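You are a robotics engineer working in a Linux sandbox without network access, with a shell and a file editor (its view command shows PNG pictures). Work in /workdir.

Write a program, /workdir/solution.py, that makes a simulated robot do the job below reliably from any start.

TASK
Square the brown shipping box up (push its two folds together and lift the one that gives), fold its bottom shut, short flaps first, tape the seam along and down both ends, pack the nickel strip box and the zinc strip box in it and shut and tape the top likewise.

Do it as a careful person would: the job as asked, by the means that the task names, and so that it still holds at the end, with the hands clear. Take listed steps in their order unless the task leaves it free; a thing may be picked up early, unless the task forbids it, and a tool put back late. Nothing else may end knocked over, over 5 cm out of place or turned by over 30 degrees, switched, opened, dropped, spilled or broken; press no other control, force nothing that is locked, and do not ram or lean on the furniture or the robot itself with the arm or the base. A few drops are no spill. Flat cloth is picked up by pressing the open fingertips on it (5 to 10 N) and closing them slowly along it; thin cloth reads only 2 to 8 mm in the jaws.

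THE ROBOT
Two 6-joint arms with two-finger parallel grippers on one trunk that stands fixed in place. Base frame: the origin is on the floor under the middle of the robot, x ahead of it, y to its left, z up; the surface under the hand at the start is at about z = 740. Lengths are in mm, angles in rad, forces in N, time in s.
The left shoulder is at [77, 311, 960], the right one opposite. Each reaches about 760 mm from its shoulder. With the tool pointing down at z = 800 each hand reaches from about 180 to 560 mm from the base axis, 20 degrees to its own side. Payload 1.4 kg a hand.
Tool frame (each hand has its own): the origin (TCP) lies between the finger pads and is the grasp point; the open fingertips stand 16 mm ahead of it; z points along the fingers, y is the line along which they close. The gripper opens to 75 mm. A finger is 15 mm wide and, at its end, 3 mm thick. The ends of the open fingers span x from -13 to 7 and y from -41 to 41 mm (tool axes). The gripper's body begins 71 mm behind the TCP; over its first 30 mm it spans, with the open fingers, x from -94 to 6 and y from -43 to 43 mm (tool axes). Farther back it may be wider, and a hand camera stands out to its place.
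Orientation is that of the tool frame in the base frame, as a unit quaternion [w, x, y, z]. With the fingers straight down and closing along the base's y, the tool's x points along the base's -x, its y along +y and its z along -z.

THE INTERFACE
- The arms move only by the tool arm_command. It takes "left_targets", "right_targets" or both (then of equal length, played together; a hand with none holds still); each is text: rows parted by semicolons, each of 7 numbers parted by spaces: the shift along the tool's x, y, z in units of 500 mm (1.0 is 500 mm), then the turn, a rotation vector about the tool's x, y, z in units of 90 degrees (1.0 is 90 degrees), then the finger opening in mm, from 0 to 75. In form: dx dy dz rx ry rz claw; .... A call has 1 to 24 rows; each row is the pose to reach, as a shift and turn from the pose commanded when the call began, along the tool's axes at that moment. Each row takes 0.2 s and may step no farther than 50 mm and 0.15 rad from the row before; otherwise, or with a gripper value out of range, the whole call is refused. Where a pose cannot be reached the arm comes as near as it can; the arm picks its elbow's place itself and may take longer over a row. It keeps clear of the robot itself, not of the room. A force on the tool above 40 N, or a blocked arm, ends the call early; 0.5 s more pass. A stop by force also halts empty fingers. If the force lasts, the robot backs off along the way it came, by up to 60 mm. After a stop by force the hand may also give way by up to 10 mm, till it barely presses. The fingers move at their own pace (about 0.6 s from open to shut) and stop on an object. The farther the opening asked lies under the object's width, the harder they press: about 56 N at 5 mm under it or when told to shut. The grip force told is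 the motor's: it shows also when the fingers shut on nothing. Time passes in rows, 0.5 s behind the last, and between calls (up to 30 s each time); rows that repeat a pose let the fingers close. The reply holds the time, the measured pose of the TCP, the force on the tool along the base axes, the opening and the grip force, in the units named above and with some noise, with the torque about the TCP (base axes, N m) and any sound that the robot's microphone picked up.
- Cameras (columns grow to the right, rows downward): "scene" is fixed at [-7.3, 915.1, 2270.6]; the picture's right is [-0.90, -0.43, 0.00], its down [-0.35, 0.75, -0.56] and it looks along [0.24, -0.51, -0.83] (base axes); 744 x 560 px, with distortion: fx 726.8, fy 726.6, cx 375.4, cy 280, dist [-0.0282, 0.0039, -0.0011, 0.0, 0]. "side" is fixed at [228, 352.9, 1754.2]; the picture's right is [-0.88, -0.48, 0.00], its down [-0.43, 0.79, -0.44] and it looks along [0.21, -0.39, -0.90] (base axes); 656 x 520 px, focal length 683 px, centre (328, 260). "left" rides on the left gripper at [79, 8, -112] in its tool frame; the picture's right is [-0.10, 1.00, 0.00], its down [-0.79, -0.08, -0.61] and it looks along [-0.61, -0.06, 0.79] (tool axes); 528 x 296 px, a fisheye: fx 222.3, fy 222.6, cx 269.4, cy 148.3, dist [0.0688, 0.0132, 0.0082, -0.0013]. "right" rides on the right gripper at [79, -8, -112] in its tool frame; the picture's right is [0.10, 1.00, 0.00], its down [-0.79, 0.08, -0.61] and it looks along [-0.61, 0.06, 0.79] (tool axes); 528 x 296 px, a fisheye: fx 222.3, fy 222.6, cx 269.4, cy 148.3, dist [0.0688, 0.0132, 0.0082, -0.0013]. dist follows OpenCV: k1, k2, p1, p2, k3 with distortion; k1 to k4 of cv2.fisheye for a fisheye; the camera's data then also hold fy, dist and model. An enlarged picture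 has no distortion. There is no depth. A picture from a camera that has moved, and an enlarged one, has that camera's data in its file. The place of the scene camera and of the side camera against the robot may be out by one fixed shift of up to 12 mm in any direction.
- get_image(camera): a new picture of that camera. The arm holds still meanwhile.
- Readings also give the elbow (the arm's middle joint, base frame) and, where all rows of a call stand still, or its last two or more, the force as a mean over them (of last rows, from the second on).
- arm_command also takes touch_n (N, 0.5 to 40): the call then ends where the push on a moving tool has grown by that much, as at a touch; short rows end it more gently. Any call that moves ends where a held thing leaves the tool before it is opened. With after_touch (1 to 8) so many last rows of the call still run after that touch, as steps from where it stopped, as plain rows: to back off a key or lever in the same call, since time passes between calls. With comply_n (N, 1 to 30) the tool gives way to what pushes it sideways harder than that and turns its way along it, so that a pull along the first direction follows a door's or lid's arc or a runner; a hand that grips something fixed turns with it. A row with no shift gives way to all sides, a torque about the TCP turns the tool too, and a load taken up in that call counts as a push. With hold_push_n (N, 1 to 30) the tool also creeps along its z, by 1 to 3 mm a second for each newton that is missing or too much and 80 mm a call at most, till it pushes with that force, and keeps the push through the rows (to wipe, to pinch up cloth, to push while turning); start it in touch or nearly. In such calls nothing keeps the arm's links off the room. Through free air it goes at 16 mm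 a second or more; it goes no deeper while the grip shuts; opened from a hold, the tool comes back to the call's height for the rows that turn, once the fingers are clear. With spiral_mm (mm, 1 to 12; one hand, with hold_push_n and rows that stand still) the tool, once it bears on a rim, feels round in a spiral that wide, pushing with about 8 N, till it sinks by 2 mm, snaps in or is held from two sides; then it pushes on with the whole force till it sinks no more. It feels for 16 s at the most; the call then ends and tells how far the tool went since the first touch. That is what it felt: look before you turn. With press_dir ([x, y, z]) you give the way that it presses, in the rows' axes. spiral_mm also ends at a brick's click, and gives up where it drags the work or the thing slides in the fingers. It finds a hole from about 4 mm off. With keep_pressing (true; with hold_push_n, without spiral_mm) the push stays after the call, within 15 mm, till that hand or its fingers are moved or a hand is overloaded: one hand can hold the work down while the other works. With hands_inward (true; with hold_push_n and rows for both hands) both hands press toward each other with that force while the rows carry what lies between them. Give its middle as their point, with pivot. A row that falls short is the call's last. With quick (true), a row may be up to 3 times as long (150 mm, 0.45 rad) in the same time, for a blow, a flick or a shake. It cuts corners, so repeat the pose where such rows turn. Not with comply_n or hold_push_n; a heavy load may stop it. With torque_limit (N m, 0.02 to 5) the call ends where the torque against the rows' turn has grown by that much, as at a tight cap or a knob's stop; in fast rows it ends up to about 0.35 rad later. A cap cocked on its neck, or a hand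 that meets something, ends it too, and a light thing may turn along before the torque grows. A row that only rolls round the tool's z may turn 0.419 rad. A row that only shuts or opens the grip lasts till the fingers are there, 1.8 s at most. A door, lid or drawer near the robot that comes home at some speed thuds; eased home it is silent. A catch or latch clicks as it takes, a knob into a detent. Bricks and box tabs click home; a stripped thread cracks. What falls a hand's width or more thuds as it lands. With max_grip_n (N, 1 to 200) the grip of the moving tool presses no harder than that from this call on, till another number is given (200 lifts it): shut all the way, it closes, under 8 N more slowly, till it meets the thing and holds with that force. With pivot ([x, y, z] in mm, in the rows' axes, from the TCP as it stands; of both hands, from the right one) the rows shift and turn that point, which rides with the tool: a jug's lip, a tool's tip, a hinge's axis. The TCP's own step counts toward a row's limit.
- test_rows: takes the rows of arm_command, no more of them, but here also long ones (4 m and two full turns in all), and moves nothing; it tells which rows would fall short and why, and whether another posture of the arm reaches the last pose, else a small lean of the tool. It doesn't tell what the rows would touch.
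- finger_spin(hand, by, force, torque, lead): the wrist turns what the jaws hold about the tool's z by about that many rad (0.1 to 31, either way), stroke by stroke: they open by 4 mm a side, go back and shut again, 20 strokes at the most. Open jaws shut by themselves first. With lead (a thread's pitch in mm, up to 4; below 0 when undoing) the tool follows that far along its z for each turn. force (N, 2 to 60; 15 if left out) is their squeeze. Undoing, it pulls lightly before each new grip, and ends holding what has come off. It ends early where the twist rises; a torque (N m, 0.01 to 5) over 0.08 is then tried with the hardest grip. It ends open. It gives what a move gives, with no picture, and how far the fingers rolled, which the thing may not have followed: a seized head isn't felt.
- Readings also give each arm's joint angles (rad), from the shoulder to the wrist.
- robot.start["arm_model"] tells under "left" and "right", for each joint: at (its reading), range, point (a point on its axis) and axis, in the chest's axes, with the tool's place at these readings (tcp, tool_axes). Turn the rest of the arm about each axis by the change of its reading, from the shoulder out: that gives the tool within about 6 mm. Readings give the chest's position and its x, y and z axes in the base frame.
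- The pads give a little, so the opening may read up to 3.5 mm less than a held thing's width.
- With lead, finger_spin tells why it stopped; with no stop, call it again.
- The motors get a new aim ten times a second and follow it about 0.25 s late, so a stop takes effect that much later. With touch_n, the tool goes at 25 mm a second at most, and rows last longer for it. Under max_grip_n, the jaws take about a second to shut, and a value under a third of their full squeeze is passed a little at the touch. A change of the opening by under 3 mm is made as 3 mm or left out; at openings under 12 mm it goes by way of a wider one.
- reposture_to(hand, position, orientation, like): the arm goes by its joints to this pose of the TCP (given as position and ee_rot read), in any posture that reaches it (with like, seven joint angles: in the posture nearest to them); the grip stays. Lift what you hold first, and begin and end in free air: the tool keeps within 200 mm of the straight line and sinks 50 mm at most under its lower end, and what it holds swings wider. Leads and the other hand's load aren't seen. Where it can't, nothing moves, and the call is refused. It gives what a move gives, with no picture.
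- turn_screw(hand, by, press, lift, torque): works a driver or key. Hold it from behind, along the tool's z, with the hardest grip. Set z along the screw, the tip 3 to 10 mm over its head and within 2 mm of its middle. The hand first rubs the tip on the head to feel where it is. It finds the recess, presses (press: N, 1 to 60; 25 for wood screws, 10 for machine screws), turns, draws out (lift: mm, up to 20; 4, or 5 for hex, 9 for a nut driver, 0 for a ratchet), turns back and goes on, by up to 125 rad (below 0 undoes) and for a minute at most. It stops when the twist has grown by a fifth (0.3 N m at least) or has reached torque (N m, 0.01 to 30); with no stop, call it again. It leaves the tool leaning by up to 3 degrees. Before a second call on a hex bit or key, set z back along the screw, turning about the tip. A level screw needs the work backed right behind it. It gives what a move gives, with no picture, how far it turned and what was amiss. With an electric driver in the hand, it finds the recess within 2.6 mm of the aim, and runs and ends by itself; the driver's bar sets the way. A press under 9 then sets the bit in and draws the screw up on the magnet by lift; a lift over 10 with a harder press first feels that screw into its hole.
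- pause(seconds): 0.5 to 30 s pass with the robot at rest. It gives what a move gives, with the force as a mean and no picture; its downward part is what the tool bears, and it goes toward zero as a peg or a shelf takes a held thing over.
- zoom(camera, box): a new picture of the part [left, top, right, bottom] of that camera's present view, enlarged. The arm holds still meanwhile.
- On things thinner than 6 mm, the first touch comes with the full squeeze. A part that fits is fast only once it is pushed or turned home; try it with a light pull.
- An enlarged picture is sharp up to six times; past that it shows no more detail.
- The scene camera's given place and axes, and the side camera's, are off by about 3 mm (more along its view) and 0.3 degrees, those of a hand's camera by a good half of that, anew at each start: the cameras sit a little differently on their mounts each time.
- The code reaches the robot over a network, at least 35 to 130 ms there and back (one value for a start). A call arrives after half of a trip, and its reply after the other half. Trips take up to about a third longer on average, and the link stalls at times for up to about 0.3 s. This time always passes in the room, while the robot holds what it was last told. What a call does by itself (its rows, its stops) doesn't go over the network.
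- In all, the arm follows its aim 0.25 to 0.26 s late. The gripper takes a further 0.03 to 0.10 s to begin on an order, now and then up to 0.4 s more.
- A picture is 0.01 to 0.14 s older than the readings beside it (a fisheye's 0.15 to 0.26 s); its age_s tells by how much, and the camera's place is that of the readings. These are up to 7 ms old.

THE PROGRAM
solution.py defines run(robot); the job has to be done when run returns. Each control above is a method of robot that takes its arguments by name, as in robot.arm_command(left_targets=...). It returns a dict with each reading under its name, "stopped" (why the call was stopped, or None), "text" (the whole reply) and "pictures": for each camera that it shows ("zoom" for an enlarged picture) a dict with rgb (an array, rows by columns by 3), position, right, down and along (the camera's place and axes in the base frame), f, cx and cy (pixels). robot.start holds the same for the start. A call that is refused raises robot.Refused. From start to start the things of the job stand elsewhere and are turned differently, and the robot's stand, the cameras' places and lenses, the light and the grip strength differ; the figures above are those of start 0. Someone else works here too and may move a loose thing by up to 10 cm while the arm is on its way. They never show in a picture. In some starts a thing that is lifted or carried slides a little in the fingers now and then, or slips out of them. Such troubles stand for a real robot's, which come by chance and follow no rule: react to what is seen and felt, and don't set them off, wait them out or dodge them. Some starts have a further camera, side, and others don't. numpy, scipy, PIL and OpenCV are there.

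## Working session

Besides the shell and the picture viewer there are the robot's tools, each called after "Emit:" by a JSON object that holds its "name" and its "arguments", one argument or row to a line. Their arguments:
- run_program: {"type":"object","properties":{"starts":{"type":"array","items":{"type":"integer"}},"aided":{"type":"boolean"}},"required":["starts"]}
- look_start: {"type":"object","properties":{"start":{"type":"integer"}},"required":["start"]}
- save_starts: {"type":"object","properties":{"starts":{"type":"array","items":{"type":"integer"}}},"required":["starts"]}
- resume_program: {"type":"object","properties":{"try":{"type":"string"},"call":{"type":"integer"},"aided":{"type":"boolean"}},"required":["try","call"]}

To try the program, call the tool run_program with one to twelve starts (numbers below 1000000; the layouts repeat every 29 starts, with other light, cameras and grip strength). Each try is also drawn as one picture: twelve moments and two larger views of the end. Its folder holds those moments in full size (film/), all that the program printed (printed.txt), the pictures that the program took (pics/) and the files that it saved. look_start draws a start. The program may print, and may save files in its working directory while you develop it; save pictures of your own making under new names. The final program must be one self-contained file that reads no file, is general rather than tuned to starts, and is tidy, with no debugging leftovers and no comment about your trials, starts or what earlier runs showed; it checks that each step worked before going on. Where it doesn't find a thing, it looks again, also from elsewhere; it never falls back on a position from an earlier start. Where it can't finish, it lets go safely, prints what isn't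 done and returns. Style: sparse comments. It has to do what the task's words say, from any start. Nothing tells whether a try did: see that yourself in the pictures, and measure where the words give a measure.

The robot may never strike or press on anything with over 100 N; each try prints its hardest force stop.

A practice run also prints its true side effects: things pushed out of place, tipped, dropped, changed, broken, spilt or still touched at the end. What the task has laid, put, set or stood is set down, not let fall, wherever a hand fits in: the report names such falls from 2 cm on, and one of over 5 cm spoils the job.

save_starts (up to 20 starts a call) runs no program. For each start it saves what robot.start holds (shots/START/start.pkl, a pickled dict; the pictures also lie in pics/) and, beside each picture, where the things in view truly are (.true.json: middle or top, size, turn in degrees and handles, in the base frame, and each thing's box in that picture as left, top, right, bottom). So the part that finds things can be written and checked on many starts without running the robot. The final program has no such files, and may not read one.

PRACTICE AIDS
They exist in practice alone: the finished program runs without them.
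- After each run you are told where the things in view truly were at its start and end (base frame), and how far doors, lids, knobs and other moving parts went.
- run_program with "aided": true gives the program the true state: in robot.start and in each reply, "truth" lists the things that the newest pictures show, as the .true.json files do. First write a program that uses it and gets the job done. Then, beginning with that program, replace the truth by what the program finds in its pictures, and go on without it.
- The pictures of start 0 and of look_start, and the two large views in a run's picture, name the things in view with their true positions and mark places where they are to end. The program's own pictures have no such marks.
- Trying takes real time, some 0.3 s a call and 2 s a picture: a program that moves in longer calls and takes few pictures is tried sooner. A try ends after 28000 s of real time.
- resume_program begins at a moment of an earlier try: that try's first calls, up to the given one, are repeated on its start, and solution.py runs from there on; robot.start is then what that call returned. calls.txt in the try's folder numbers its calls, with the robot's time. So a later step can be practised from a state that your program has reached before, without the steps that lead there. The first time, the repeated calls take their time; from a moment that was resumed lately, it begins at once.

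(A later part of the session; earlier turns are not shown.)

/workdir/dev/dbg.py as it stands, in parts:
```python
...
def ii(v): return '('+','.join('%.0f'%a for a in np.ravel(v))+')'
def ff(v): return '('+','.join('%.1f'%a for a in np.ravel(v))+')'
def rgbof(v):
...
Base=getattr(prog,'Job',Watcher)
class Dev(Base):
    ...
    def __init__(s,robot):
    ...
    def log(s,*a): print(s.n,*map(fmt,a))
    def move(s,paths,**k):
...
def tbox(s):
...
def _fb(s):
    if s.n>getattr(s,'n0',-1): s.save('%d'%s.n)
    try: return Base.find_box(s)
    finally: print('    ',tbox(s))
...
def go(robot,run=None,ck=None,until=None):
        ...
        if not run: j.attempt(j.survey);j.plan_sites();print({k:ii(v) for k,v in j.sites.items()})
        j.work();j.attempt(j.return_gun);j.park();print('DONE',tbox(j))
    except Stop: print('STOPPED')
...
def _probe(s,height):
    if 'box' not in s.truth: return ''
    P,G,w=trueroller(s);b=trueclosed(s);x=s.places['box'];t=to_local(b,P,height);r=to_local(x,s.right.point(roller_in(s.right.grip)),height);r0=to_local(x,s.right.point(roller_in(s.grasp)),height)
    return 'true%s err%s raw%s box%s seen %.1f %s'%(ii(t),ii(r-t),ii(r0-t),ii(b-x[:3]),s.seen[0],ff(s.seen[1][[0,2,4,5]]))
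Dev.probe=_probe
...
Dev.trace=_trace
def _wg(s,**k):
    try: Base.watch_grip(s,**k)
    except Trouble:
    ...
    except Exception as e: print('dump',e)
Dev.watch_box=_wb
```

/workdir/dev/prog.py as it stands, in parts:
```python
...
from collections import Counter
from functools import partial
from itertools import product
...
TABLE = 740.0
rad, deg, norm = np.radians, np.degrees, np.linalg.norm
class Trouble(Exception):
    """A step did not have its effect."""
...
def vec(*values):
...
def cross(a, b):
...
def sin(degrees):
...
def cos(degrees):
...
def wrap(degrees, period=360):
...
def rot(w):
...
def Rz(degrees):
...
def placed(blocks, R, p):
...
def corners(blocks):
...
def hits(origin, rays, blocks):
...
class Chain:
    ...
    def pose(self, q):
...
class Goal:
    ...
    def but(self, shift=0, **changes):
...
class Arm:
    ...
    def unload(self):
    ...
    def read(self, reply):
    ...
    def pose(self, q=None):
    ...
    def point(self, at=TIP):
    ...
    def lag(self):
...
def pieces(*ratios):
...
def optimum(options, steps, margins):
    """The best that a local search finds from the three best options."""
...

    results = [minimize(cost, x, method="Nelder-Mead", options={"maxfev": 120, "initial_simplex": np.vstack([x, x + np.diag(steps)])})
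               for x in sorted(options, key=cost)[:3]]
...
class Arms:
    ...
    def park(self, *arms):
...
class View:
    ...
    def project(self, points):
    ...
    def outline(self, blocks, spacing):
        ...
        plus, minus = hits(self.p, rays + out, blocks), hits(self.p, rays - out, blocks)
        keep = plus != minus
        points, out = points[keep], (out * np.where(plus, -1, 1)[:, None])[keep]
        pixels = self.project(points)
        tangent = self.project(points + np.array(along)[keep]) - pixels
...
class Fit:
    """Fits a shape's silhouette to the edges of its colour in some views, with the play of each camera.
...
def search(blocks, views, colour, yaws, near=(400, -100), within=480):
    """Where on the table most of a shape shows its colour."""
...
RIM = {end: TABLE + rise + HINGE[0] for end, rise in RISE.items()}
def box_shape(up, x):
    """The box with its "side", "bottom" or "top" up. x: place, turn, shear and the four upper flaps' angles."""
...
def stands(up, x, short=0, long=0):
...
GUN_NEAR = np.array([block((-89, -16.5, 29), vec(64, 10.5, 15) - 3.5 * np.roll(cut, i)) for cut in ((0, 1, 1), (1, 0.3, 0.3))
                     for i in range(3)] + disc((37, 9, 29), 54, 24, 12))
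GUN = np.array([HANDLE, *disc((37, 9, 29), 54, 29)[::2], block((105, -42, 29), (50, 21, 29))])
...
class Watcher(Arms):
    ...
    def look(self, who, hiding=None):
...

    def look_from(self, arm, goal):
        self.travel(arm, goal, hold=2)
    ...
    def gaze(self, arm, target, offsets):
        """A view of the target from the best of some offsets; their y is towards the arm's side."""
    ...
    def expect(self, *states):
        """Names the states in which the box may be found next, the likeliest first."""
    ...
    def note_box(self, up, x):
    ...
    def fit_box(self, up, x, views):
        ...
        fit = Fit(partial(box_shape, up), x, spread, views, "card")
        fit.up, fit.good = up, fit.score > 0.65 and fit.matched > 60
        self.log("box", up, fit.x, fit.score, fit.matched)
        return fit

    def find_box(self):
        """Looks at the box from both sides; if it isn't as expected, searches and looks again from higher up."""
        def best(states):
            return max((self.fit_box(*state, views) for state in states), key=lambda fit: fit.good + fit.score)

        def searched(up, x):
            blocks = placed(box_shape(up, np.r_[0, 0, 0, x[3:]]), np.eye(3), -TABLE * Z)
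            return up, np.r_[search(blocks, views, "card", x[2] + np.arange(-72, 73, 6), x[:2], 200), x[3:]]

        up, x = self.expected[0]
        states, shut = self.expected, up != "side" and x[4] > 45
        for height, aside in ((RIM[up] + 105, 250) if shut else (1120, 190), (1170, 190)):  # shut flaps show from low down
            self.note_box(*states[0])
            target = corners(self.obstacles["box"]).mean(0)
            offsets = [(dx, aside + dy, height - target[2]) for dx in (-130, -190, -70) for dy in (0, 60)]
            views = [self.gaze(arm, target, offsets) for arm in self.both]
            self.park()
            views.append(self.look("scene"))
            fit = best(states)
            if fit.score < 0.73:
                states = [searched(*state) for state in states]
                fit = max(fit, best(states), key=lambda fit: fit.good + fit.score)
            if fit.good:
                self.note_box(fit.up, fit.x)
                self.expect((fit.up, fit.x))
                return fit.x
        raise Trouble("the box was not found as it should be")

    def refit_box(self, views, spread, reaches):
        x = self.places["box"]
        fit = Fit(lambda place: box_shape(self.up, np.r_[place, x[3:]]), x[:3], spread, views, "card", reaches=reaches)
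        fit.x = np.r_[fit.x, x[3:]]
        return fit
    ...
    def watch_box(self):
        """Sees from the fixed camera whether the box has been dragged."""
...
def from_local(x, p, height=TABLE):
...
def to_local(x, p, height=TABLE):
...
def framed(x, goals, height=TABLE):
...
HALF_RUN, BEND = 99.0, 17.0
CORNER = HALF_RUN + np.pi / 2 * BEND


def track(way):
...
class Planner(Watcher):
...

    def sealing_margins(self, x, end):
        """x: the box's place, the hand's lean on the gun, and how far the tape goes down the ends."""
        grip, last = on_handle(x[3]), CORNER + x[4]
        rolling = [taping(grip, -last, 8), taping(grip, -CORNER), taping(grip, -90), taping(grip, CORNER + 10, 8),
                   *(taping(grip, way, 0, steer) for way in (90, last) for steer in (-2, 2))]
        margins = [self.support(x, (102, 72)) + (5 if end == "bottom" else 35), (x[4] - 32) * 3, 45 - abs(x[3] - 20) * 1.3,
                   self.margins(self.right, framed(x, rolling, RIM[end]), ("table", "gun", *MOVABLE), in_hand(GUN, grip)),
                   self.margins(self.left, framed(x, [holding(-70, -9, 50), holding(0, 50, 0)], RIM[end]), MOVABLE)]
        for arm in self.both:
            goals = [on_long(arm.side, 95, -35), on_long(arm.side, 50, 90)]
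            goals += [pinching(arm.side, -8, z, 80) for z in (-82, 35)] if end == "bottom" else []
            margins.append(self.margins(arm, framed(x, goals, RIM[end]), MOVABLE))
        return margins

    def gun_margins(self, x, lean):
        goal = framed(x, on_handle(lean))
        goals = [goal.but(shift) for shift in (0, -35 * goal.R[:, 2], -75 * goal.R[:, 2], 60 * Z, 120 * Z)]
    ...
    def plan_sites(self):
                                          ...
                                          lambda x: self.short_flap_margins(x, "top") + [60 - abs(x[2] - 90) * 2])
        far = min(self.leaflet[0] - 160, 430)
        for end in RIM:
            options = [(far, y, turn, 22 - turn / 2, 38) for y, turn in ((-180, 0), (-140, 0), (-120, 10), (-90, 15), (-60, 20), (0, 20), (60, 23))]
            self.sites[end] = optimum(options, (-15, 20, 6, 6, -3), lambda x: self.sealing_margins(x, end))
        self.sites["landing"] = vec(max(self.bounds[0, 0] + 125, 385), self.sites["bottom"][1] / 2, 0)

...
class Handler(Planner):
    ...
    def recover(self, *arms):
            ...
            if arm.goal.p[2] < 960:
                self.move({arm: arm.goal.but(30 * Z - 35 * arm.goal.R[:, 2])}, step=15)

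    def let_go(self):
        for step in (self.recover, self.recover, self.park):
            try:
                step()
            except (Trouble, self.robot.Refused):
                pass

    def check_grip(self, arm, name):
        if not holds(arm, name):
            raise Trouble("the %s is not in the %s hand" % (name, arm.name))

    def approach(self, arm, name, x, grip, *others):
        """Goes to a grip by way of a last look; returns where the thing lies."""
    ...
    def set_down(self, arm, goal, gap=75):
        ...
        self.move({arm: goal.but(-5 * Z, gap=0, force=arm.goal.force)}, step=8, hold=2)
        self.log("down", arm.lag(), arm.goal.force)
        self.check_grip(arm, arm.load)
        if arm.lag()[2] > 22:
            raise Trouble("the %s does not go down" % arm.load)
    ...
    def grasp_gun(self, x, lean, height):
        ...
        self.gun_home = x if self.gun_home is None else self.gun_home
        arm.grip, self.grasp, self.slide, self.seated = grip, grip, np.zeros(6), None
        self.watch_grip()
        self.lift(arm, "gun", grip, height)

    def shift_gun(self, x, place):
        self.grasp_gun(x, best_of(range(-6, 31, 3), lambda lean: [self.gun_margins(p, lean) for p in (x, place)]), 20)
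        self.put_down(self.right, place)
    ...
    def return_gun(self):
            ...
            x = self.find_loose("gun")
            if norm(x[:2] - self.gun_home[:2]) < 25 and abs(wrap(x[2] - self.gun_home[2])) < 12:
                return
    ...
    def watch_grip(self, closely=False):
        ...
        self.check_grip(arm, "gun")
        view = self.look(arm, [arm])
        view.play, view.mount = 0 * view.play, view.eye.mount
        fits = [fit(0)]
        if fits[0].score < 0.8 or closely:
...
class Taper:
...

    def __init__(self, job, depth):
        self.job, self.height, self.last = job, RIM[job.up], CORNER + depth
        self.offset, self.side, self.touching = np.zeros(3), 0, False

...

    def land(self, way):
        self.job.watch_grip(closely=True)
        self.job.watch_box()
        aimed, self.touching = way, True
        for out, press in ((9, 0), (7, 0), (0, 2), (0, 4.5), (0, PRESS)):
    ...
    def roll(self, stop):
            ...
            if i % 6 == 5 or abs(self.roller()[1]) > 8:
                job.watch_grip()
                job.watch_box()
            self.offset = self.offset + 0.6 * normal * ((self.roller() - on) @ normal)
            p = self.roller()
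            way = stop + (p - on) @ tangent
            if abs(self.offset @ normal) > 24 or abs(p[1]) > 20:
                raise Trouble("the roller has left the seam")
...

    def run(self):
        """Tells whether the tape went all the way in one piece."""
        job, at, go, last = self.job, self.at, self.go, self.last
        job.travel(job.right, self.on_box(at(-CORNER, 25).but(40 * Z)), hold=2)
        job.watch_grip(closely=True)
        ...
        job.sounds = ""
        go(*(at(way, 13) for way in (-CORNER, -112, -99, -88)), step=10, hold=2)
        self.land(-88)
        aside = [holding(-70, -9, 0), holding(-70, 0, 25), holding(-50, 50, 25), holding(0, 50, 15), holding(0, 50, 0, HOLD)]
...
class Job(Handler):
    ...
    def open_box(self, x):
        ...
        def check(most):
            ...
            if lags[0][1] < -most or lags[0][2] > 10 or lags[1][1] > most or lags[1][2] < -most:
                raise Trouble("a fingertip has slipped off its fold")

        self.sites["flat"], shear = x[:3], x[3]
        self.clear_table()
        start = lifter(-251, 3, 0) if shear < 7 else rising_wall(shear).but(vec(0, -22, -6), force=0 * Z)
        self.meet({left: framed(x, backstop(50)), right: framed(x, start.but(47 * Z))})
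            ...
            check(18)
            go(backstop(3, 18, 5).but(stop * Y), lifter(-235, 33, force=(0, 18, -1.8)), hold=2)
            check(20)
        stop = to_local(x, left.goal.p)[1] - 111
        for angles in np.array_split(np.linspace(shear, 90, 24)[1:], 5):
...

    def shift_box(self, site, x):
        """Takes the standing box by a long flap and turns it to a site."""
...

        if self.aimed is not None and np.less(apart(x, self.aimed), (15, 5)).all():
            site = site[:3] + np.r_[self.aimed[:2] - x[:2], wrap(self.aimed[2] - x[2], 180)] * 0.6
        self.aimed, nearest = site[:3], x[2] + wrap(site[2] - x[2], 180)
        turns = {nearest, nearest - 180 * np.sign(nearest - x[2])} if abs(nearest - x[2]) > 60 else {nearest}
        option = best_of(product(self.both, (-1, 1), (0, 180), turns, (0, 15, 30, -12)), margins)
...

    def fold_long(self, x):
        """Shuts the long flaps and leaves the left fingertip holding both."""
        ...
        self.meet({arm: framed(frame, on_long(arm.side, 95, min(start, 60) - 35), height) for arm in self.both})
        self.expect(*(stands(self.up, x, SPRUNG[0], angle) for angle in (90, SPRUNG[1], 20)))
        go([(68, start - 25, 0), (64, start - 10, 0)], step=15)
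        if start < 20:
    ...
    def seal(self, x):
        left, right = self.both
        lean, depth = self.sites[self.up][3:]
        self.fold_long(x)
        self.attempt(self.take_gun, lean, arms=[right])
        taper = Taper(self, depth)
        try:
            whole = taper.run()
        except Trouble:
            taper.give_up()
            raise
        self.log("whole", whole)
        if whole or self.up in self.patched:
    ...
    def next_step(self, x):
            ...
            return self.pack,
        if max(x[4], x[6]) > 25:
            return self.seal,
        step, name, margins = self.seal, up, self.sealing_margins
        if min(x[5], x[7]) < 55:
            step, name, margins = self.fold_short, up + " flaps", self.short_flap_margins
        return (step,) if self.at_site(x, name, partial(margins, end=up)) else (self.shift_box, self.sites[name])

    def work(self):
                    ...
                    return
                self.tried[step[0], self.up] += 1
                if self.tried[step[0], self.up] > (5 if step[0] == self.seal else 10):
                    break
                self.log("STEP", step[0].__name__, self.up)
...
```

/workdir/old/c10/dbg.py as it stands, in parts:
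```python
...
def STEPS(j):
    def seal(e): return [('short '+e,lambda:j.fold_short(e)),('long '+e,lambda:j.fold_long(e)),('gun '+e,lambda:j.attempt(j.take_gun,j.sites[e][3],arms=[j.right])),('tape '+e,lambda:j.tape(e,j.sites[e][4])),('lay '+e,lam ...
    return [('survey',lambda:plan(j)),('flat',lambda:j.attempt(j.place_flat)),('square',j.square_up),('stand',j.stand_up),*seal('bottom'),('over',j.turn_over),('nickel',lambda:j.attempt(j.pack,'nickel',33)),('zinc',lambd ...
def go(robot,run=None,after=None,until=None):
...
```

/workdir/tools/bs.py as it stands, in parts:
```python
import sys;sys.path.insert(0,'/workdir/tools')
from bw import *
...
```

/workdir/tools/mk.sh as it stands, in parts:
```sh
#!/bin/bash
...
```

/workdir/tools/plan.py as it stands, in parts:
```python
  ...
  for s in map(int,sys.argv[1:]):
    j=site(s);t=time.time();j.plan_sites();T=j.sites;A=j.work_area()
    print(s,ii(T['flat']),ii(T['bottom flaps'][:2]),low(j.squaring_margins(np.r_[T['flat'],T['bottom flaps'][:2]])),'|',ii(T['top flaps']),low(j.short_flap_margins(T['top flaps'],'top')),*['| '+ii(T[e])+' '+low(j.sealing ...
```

```bash
cd /workdir && cat > /tmp/e1.py <<'E'
import sys;sys.path.insert(0,'/workdir/tools')
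from sub import *
# thin slots are no outline
sub('''        keep = plus != minus
        points, out = points[keep], (out * np.where(plus, -1, 1)[:, None])[keep]
''','''        out *= np.where(plus, -1, 1)[:, None]
        keep = (plus != minus) & ~hits(self.p, rays + 10 * out, blocks)  # narrow slots show no clean edge
        points, out = points[keep], out[keep]
''')
redef('find_box','''
    def find_box(self):
        """Looks at the box from both sides; if it isn't as expected, searches and looks again from higher up."""
        def best(states):
            return max((self.fit_box(*state, views) for state in states), key=lambda fit: fit.score - (fit.matched < 60))

        def searched(up, x):
            blocks = placed(box_shape(up, np.r_[0, 0, 0, x[3:]]), np.eye(3), -TABLE * Z)
            found = search(blocks, views, "card", x[2] + np.arange(-72, 73, 6), x[:2], 200)
            fit = best((up, np.r_[found[:2], turn, x[3:]]) for turn in (found[2], x[2], x[2] - 25, x[2] + 25))
            return fit, (up, np.r_[fit.x[:3], x[3:]])

        up, x = self.expected[0]
        shut = up != "side" and x[4] > 45  # the angle of shut flaps shows best from low down
        for height, aside, least in ((RIM[up] + 105, 250, 0.68) if shut else (1120, 190, 0.68), (1170, 190, 0.58)):
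            self.obstacles["box"] = np.vstack([box_shape(*state) for state in self.expected])
            target = corners(box_shape(*self.expected[0])).mean(0)
            offsets = [(dx, aside + dy, height - target[2]) for dx in (-130, -190, -70) for dy in (0, 60)]
            views = [self.gaze(arm, target, offsets) for arm in self.both]
            self.park()
            views.append(self.look("scene"))
            fit = best(self.expected)
            if fit.score < 0.75:
                fits, states = zip(*sorted((searched(*state) for state in self.expected), key=lambda pair: -pair[0].score))
                self.expect(*states)
                fit = max(fit, fits[0], key=lambda fit: fit.score)
            if fit.score > least and fit.matched >= 60:
                self.note_box(fit.up, fit.x)
                self.expect((fit.up, fit.x))
                return fit.x
        raise Trouble("the box was not found as it should be")
''')
sub('''        fit.up, fit.good = up, fit.score > 0.65 and fit.matched > 60
''','''        fit.up = up
''')
sub('''    def look_from(self''','''    def look_near(self, arm, hiding=None):
        """A view from the hand for measuring things against the hand itself."""
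        view = self.look(arm, hiding)
        view.play, view.mount = 0 * view.play, view.eye.mount
        return view

    def look_from(self''')
sub('''        view = self.look(arm, [arm])
        view.play, view.mount = 0 * view.play, view.eye.mount
''','''        view = self.look_near(arm, [arm])
''')
# planner
redef('sealing_margins','''
    def sealing_margins(self, x, end):
        """x: the box's place, the hand's lean on the gun, and how far the box is pushed out for the near wall."""
        grip, out = on_handle(x[3]), np.r_[from_local(x, x[4] * X * (end == "top"))[:2], x[2]]
        far = [taping(grip, -TAIL, 8), taping(grip, -CORNER, 15)]
        near = [taping(grip, -95, 13), taping(grip, CORNER + 10, 8), *(taping(grip, way, 0, steer) for way in (90, TAIL) for steer in (-2, 2))]
        margins = [self.support(x, (102, 72)) + (5 if end == "bottom" else 35), 45 - abs(x[3] - 20) * 1.3, 40 - abs(x[4] - 30) / 3,
                   self.room(box_shape(*stands(end, out, 90, 90))) - 3,
                   self.margins(self.right, framed(x, far, RIM[end]) + framed(out, near, RIM[end]), ("table", "gun", *MOVABLE), in_hand(GUN, grip)),
                   self.margins(self.left, framed(x, [holding(-70, -9, 50), holding(-80, -9, 0), holding(0, 50, 0)], RIM[end]), MOVABLE)]
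        for arm in self.both:
            goals = [on_long(arm.side, 95, -35), on_long(arm.side, 50, 90)]
            goals += [pinching(arm.side, -8, z, 80) for z in (-82, 35)] if end == "bottom" else []
            margins.append(self.margins(arm, framed(x, goals, RIM[end]), MOVABLE))
        return margins
''')
sub('''        far = min(self.leaflet[0] - 160, 430)
        for end in RIM:
            options = [(far, y, turn, 22 - turn / 2, 38) for y, turn in ((-180, 0), (-140, 0), (-120, 10), (-90, 15), (-60, 20), (0, 20), (60, 23))]
            self.sites[end] = optimum(options, (-15, 20, 6, 6, -3), lambda x: self.sealing_margins(x, end))
''','''        far = min(self.leaflet[0] - 170, 415)
        for end in RIM:
            options = [(far, y, turn, 26 - turn / 2, 45) for y, turn in ((-180, 0), (-140, 0), (-140, 10), (-90, 15), (0, 20), (60, 23))]
            self.sites[end] = optimum(options, (-15, 20, 6, 6, 15), partial(self.sealing_margins, end=end))
''')
sub('''CORNER = HALF_RUN + np.pi / 2 * BEND
''','''CORNER = HALF_RUN + np.pi / 2 * BEND
TAIL = CORNER + 42
''')
sub('"maxfev": 120','"maxfev": 160')
# handler
redef('let_go','''
    def let_go(self):
        for arm in self.both[::-1]:
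            with suppress(Trouble, self.robot.Refused):
                try:
                    self.recover(arm)
                except Trouble:
                    arm.unload()
                    self.grip(arm, 75)
                    self.recover(arm)
                self.park(arm)
''')
sub('from functools import partial','from contextlib import suppress\nfrom functools import partial')
sub('arm.goal.but(30 * Z - 35 * arm.goal.R[:, 2])}, step=15)','arm.goal.but(50 * Z - 35 * arm.goal.R[:, 2])}, step=15)')
sub('''        self.log("down", arm.lag(), arm.goal.force)
''','''        if arm.load == "gun" and arm.lag()[2] > 14:  # its head has drooped in the jaws
            self.move({arm: arm.goal.but(force=arm.goal.force - 7 * Z)}, hold=3)
            self.move({arm: arm.goal.but(force=arm.goal.force + 7 * Z)})
        self.log("down", arm.lag(), arm.goal.force)
''')
sub('''        if arm.lag()[2] > 22:''','''        if arm.lag()[2] > (35 if arm.load == "gun" else 22):''')
sub('''        arm.grip, self.grasp, self.slide, self.seated = grip, grip, np.zeros(6), None
        self.watch_grip()
        self.lift(arm, "gun", grip, height)
''','''        self.grasp, self.slide = grip, np.zeros(6)
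        seen = self.see_gun()
        self.slide = self.seated = seen * (abs(seen[4]) < 3)
        self.lift(arm, "gun", grip, height)
''')
sub('range(-6, 31, 3), lambda lean: [self.gun_margins(p, lean) for p in (x, place)]','range(0, 31, 2), lambda lean: [lean * 2 + 15, *(self.gun_margins(p, lean) for p in (x, place))]')
sub('self.gun_home[:2]) < 25 and abs(wrap(x[2] - self.gun_home[2])) < 12','self.gun_home[:2]) < 30 and abs(wrap(x[2] - self.gun_home[2])) < 15')
redef('watch_grip','''
    def see_gun(self, closely=False):
        """How the gun sits in the jaws, as the hand's camera shows it."""
        def fit(turn, *reaches):
            start = self.slide + (0, 0, -0.8 * turn, 0, turn, 0)
            return Fit(lambda x: carried(GUN_NEAR, slid(self.grasp, x), *self.right.pose()), start * (abs(turn) > 6), (4, 2, 4, 0.5, 3, 1.2),
                       [view], "gun", reaches=(*reaches, 4, 3, 2), spacing=2, start=start)

        view = self.look_near(self.right, [self.right])
        fits = [fit(0)]
        if fits[0].score < 0.8 or closely:
            fits += [fit(turn, 12, 8, 6) for turn in (0, 4, -4, 9, 17)]
        best = max(fits, key=lambda f: f.score + 0.06 * (f is fits[0]) - (f.matched > 200))
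        self.seen = best.score, best.x
        return best.x if best.score > 0.76 and best.matched > 50 else self.slide

    def watch_grip(self, closely=False):
        """Allows for the gun's slide in the jaws."""
        arm = self.right
        self.check_grip(arm, "gun")
        self.slide = self.see_gun(closely)
        now = slid(self.grasp, self.slide - self.seated)
        if norm(self.grasp.R @ (roller_in(now) - roller_in(arm.grip)) / (10, 10, 8)) > 1:
            arm.grip = now
        if abs(self.slide[4] - self.seated[4]) > 10:
            raise Trouble("the gun has turned in the jaws")
''')
# taper
sub('''    def __init__(self, job, depth):
        self.job, self.height, self.last = job, RIM[job.up], CORNER + depth
''','''    def __init__(self, job):
        self.job, self.height = job, RIM[job.up]
''')
sub('''    def land(self, way):
        self.job.watch_grip(closely=True)
        self.job.watch_box()
''','''    def look(self, closely=True):
        """Follows the gun in the jaws, the box on the table and the hand's place over the box."""
        job, arm = self.job, self.job.right
        job.watch_grip(closely)
        job.watch_box()
        x, wrist = job.places["box"], arm.point(vec(-44, 0, -150))
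        box = placed(box_shape(job.up, x), np.eye(3), -wrist)
        fit = Fit(lambda d: placed(box, rot(rad(d[3:])), wrist + d[:3]), np.zeros(6), (6, 6, 6, 1.5, 1.5, 1.5),
                  [job.look_near(arm)], "card", reaches=(16, 12, 8, 6, 4, 3, 3), spacing=5)
        if fit.score > 0.7 and fit.matched > 35:
            self.offset = Rz(-x[2]) @ (fit.x[:3] + cross(rad(fit.x[3:]), arm.point(roller_in(arm.grip)) - wrist))
        job.sight = fit.score, fit.matched, self.offset
        job.offset = self.offset

    def push_out(self, length):
        """Moves the box away under the left fingertip, to give the right arm room at the near wall."""
        job, (left, right) = self.job, self.job.both
        along, start = Rz(job.places["box"][2]) @ X, job.places["box"][:2].copy()
        for _ in range(8):
            step = min(length - (job.places["box"][:2] - start) @ along[:2], 20)
            if step < 6:
                break
            before = left.point()
            job.move({left: left.goal.but(step * along, force=5 * along - HOLD * Z), right: self.on_box(self.at(-99, 13).but(step * X))}, step=5)
            job.places["box"][:2] += (left.point() - before)[:2]
            self.look(closely=False)
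            job.log("pushed", job.places["box"][:3], left.lag(), job.probe(self.height))
        job.move({left: left.goal.but(force=-HOLD * Z)})

    def land(self, way):
        self.look()
''')
sub('''                job.watch_grip()
                job.watch_box()
''','''                self.look(closely=False)
''')
sub('abs(self.offset @ normal) > 24','abs(self.offset @ normal) > 27')
sub('''    def run(self):
        """Tells whether the tape went all the way in one piece."""
        job, at, go, last = self.job, self.at, self.go, self.last
''','''    def run(self, push):
        """Tells whether the tape went all the way in one piece."""
        job, at, go, last = self.job, self.at, self.go, TAIL
''')
sub('''        job.watch_grip(closely=True)
        job.watch_box()
        go(at(-CORNER, 15)''','''        self.look()
        go(at(-CORNER, 15)''')
sub('''        go(*(at(way, 13) for way in (-CORNER, -112, -99, -88)), step=10, hold=2)
''','''        go(*(at(way, 13) for way in (-CORNER, -112, -99)), step=10)
        self.push_out(push)
        go(at(-88, 13), hold=2)
''')
# job
sub('''        self.expect(*(stands(self.up, x, SPRUNG[0], angle) for angle in (90, SPRUNG[1], 20)))
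''','''        self.expect_shut(x)
''')
sub('''    def fold_long(self, x):''','''    def expect_shut(self, x):
        self.expect(*(stands(self.up, x, SPRUNG[0], angle) for angle in (90, SPRUNG[1], 20)))

    def fold_long(self, x):''')
sub('lean, depth = self.sites[self.up][3:]','lean, push = self.sites[self.up][3:]')
sub('''        taper = Taper(self, depth)
        try:
            whole = taper.run()
        except Trouble:
            taper.give_up()
            raise
''','''        taper = Taper(self)
        try:
            whole = taper.run(push * (self.up == "top"))
        except Trouble:
            taper.give_up()
            raise
        finally:
            self.expect_shut(self.places["box"])
''')
redef('turn_over','''
    def carry_box(self, x, start, way, state):
        """Takes the box between two fingertips on its long walls, and leads them through places and heights."""
        x, half, bias = lengthwise(x), 73, np.zeros(3)

        def goals(place, z, out=0, squeeze=9):
            return {arm: framed(place, pinching(arm.side, -8, 0, half + out, squeeze), z).but(bias * arm.side) for arm in self.both}

        def span():
            return norm(self.left.point(self.left.goal.at) - self.right.point(self.right.goal.at))

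        self.meet(goals(x, start + 110, 45, 0))
        self.expect(state, *self.expected)
        self.move(goals(x, start, 25, 0), step=20)
        self.move(goals(x, start, 5, 0), step=10)
        self.move(goals(x, start, -5, 0), step=4)
        self.move(goals(x, start, -5), hold=2)
        half = span() / 2
        x = np.r_[x[:2] + np.mean([arm.lag() @ Rz(x[2])[:, 1] for arm in self.both]) * Rz(x[2])[:2, 1], x[2]]
        self.log("pinch", half, x)
        way = np.array([(*x, start), *way])
        for a, b in zip(way, way[1:]):
            for *place, z in np.linspace(a, b, pieces(norm((b - a) * (1, 1, 2, 1)) / 16) + 1)[1:]:
                self.move(goals(place, z), step=8, turn=0.07, hold=0)
                uneven, across = (self.left.lag() - self.right.lag()) / 2 + bias, Rz(place[2])[:, 1]
                bias = np.clip(bias - 0.6 * (uneven - across * (uneven @ across)), -25, 25)
                if span() < 2 * half - 15:
                    raise Trouble("the box has slipped from the fingers")
            self.log("swing", b, span() - 2 * half, bias)
        self.move(goals(place, z, 0, 0), step=5)
        self.move(goals(place, z, 25, 0), step=5)
        self.move(goals(place, z + 130, 50, 0))

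    def slide_box(self, site, x):
        """Slides a box that has no upright flap to be taken by."""
        site, height = self.aim_for(site, x), min(RIM[self.up] - 40, 820)
        turned = x[2] + wrap(site[2] - x[2], 180)
        self.carry_box(x, height, [(*site, height)], (self.up, np.r_[site[:2], turned, x[3:]]))

    def turn_over(self, x):
        """Lifts the box low on its walls, so that it swings over, and sets it down."""
        site, below = self.sites["landing"], 84
        start, radius, over, middle = RIM["bottom"] + 2 - below, np.hypot(110, below), site - (52, 0, 0), (x[0], *site[1:])
        way = [(*middle, start), (*middle, 935), (*over, 935), (*over, TABLE + radius * cos(20))]
        way += [(*(over + radius * (sin(a) - sin(20)) * X), TABLE - 2 + radius * cos(a)) for a in (35, 45, 52.6)]
        self.carry_box(x, start, way, stands("top", site))
''')
sub('''        if self.aimed is not None and np.less(apart(x, self.aimed), (15, 5)).all():
            site = site[:3] + np.r_[self.aimed[:2] - x[:2], wrap(self.aimed[2] - x[2], 180)] * 0.6
        self.aimed, nearest = site[:3], x[2] + wrap(site[2] - x[2], 180)
''','''        site = self.aim_for(site, x)
        nearest = x[2] + wrap(site[2] - x[2], 180)
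''')
sub('''    def shift_box(self, site, x):''','''    def aim_for(self, site, x):
        """The site, moved against the miss of the last try at it."""
        if self.aimed is not None and np.less(apart(x, self.aimed), (15, 5)).all():
            site = site[:3] + np.r_[self.aimed[:2] - x[:2], wrap(self.aimed[2] - x[2], 180)] * 0.6
        self.aimed = site[:3]
        return self.aimed

    def shift_box(self, site, x):''')
sub('''        if max(x[4], x[6]) > 25:
            return self.seal,
        step, name, margins = self.seal, up, self.sealing_margins
        if min(x[5], x[7]) < 55:
            step, name, margins = self.fold_short, up + " flaps", self.short_flap_margins
        return (step,) if self.at_site(x, name, partial(margins, end=up)) else (self.shift_box, self.sites[name])
''','''        step, name, margins, mover = self.seal, up, self.sealing_margins, self.shift_box
        if max(x[4], x[6]) > 25:
            mover = self.slide_box
        elif min(x[5], x[7]) < 55:
            step, name, margins = self.fold_short, up + " flaps", self.short_flap_margins
        if not self.at_site(x, name, partial(margins, end=up)):
            return mover, self.sites[name]
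        self.tried[name] = 0
        return step,
''')
sub('''                self.tried[step[0], self.up] += 1
                if self.tried[step[0], self.up] > (5 if step[0] == self.seal else 10):
''','''                key = step[0].__name__, self.up
                self.tried[key] += 1
                if self.tried[key] > (5 if step[0] == self.seal else 10):
''')
sub('''            go(backstop(3, 18, 5).but(stop * Y), lifter(-235, 33, force=(0, 18, -1.8)), hold=2)
            check(20)
''','''            go(backstop(3, 24, 5).but(stop * Y), lifter(-235, 33, force=(0, 24, -2.4)), hold=3)
            check(24)
''')
sub('''                raise Trouble("a fingertip has slipped off its fold")
''','''                raise Trouble("a fingertip has slipped off its fold")
            if lags[1][1] < -48:
                go(b=[lifter(-225, 70), lifter(-235, 33), lifter(-240, 8), lifter(-255, 8)], step=10)
                raise Trouble("the fold does not give")
''')
E
python3 /tmp/e1.py && tools/mk.sh && python3 - <<'E'
s=open('/workdir/dev/dbg.py').read()
s=s.replace("r=to_local(x,s.right.point(roller_in(s.right.grip)),height);","r=to_local(x,s.right.point(roller_in(s.right.grip)),height)-getattr(s,'offset',0);")
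s=s.replace("""    return 'true%s err%s raw%s box%s seen %.1f %s'%(ii(t),ii(r-t),ii(r0-t),ii(b-x[:3]),s.seen[0],ff(s.seen[1][[0,2,4,5]]))""","""    return 'true%s err%s raw%s box%s seen %.1f %s sight %.1f %d'%(ii(t),ii(r-t),ii(r0-t),ii(b-x[:3]),s.seen[0],ii(s.seen[1][[0,2,4,5]]),*s.sight[:2])""")
s=s.replace("def _wg(s,**k):\n    try: Base.watch_grip(s,**k)","def _wg(s,*a,**k):\n    try: Base.watch_grip(s,*a,**k)")
s=s.replace("j.park();print('DONE',tbox(j))","j.park();print('DONE',tbox(j));ends(j)")
s=s.replace("Dev.watch_box=_wb","#Dev.watch_box=_wb")
s+='''
def ends(j):
    x=lengthwise(j.places['box']);ims=[]
    for arm,tgt,offs in ((j.left,(-103,0,-45),[(-120,60,170),(-120,120,150),(-140,160,120)]),(j.left,(103,0,-45),[(60,190,150),(80,160,190),(50,200,110)]),(j.right,(0,0,0),[(-60,120,260)])):
        try:
            t=from_local(x,vec(*tgt),RIM['top']);v=j.gaze(arm,t,[Rz(x[2]*arm.side)@vec(*o) for o in offs]);im=rgbof(v)
            if tgt[0]:
                k=np.sign(tgt[0]);src=v.project(np.array([from_local(x,vec(103.5*k,-k*y,z),TABLE) for z in range(110,-15,-1) for y in range(-80,80)])).reshape(125,160,2).astype(np.float32)
                im=cv2.resize(cv2.remap(im,src[...,0],src[...,1],cv2.INTER_LINEAR),None,fx=1.3,fy=1.3)
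            else:
                src=v.project(np.array([from_local(x,vec(a,y,0),RIM['top']) for y in range(80,-80,-1) for a in range(-115,115)])).reshape(160,230,2).astype(np.float32)
                im=cv2.remap(im,src[...,0],src[...,1],cv2.INTER_LINEAR)
            ims.append(im[:160]);j.park(arm)
        except Trouble as e: print('ends',e)
    cv2.imwrite('ends.png',np.hstack(ims))
'''
open('/workdir/dev/dbg.py','w').write(s)
E
sed -i 's/    j=site(s);t=time.time();j.plan_sites()/    j=site(s);t=time.time();j.plan_sites()/' tools/plan.py; python3 tools/plan.py 1 4 5 > /tmp/o1 & python3 tools/plan.py 8 19 7; wait; cat /tmp/o1; grep -E "^CK" runs/099_start62/log.txt | tr '\n' ' '
```

```text
8 (393,57,4) (308,-36) 25#7.5 | (365,80,90) 54#2.0 | (397,-160,-1,31,29) 25#7.0 | (392,-102,13,25,41) 15#4.8 | (-27,-29) 24s
19 (370,17,0) (335,-69) 14#0.0 | (365,80,90) 48#0.0 | (382,-152,-0,27,64) 16#4.8 | (373,-174,8,48,55) 3#3.0 | (20,-60) 25s
7 (407,-54,-11) (389,-127) 26#7.5 | (392,-101,88) 47#1.0 | (409,-184,-5,32,26) 24#7.0 | (421,-202,-2,30,72) 24#4.2 | (-46,-12) 24s
1 (388,93,4) (317,-25) 19#7.5 | (365,80,90) 54#2.0 | (391,-153,-0,30,33) 25#7.0 | (388,-81,15,21,34) 9#4.8 | (-31,-60) 24s
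4 (393,41,2) (307,-44) 27#7.5 | (365,80,90) 54#2.0 | (396,-155,-0,32,37) 24#7.0 | (391,-101,13,25,41) 14#4.8 | (-8,-55) 26s
5 (394,-65,-2) (332,-68) 30#7.5 | (365,-80,90) 54#3.0 | (400,-169,-3,31,32) 25#7.0 | (391,-129,9,27,55) 17#4.14 | (-23,-37) 25s
CK 42 CK 93 CK 123 CK 141 CK 159 CK 175 CK 191 CK 378 CK 425 CK 455 CK 488 CK 497 CK 513 CK 531 CK 547 CK 563 CK 579 CK 714 CK 771 CK 846 CK 926 CK 985 CK fail 
```

```bash
cd /workdir; ls; wc -l src/*.py dev/dbg.py; cat tools/sol.sh tools/mk.sh tools/s.sh tools/f.sh
```

```text
dev
old
pics
runs
shots
solution.py
src
start0
tools
view
   122 src/a_geo.py
   321 src/b_arm.py
   226 src/c_see.py
    76 src/d_things.py
   214 src/e_look.py
   148 src/f_moves.py
    86 src/g_plan.py
   202 src/h_hand.py
   145 src/i_tape.py
   374 src/j_job.py
   153 dev/dbg.py
  2067 total
#!/bin/bash
# writes the dev stub: args of go()
cd /workdir; tools/mk.sh; printf 'import sys;sys.path.insert(0,"/workdir/dev")\nfrom dbg import *\ndef run(robot):\n    go(robot,%s)\n' "$1" > solution.py
#!/bin/bash
cd /workdir; cat src/*.py > dev/prog.py
#!/bin/bash
# one-paragraph summary per start
cd /workdir; n=${RUN:-$(ls -d runs/*/ | sort -V | tail -1 | sed 's#runs/##; s/_.*//')}
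for d in $(ls -d runs/${n}_* | sort -V); do echo -n "== $d: "; grep -E "whole False|STEP|TROUBLE|retry|FAILED|DONE|STOPPED|\*\* .*(stopped|thud|reach)" $d/log.txt | sed -E 's/^([0-9]+) STEP ([a-z_]+) (.).*/\1:\2/; s/ T front.*//; s/the commanded pose is now the measured one//; s/(reach [a-z]+).*: (the arm[^;]*).*/\1 \2/' | grep -v "\*\* .*stopped" | sed -E "s,a move was stopped: stopped in ,,; s,shift_box,sh,; s,fold_short,fs,; s,open_box,open,; s,stand_up,up,; s,turn_over,over," | cut -c1-${W:-110} | head -${N:-45} | tr '\n' '|'; echo; done
f () 
{ 
    awk -v a=$2 -v b=$3 '{n=$1+0; if(n>0)c=n} c>=a&&c<=b' runs/$1/log.txt | grep -vE "${4:-^CK}" | sed 's/\.0\b//g; s/-0\b/0/g' | cut -c1-${W:-170}
}
f "$@"
```

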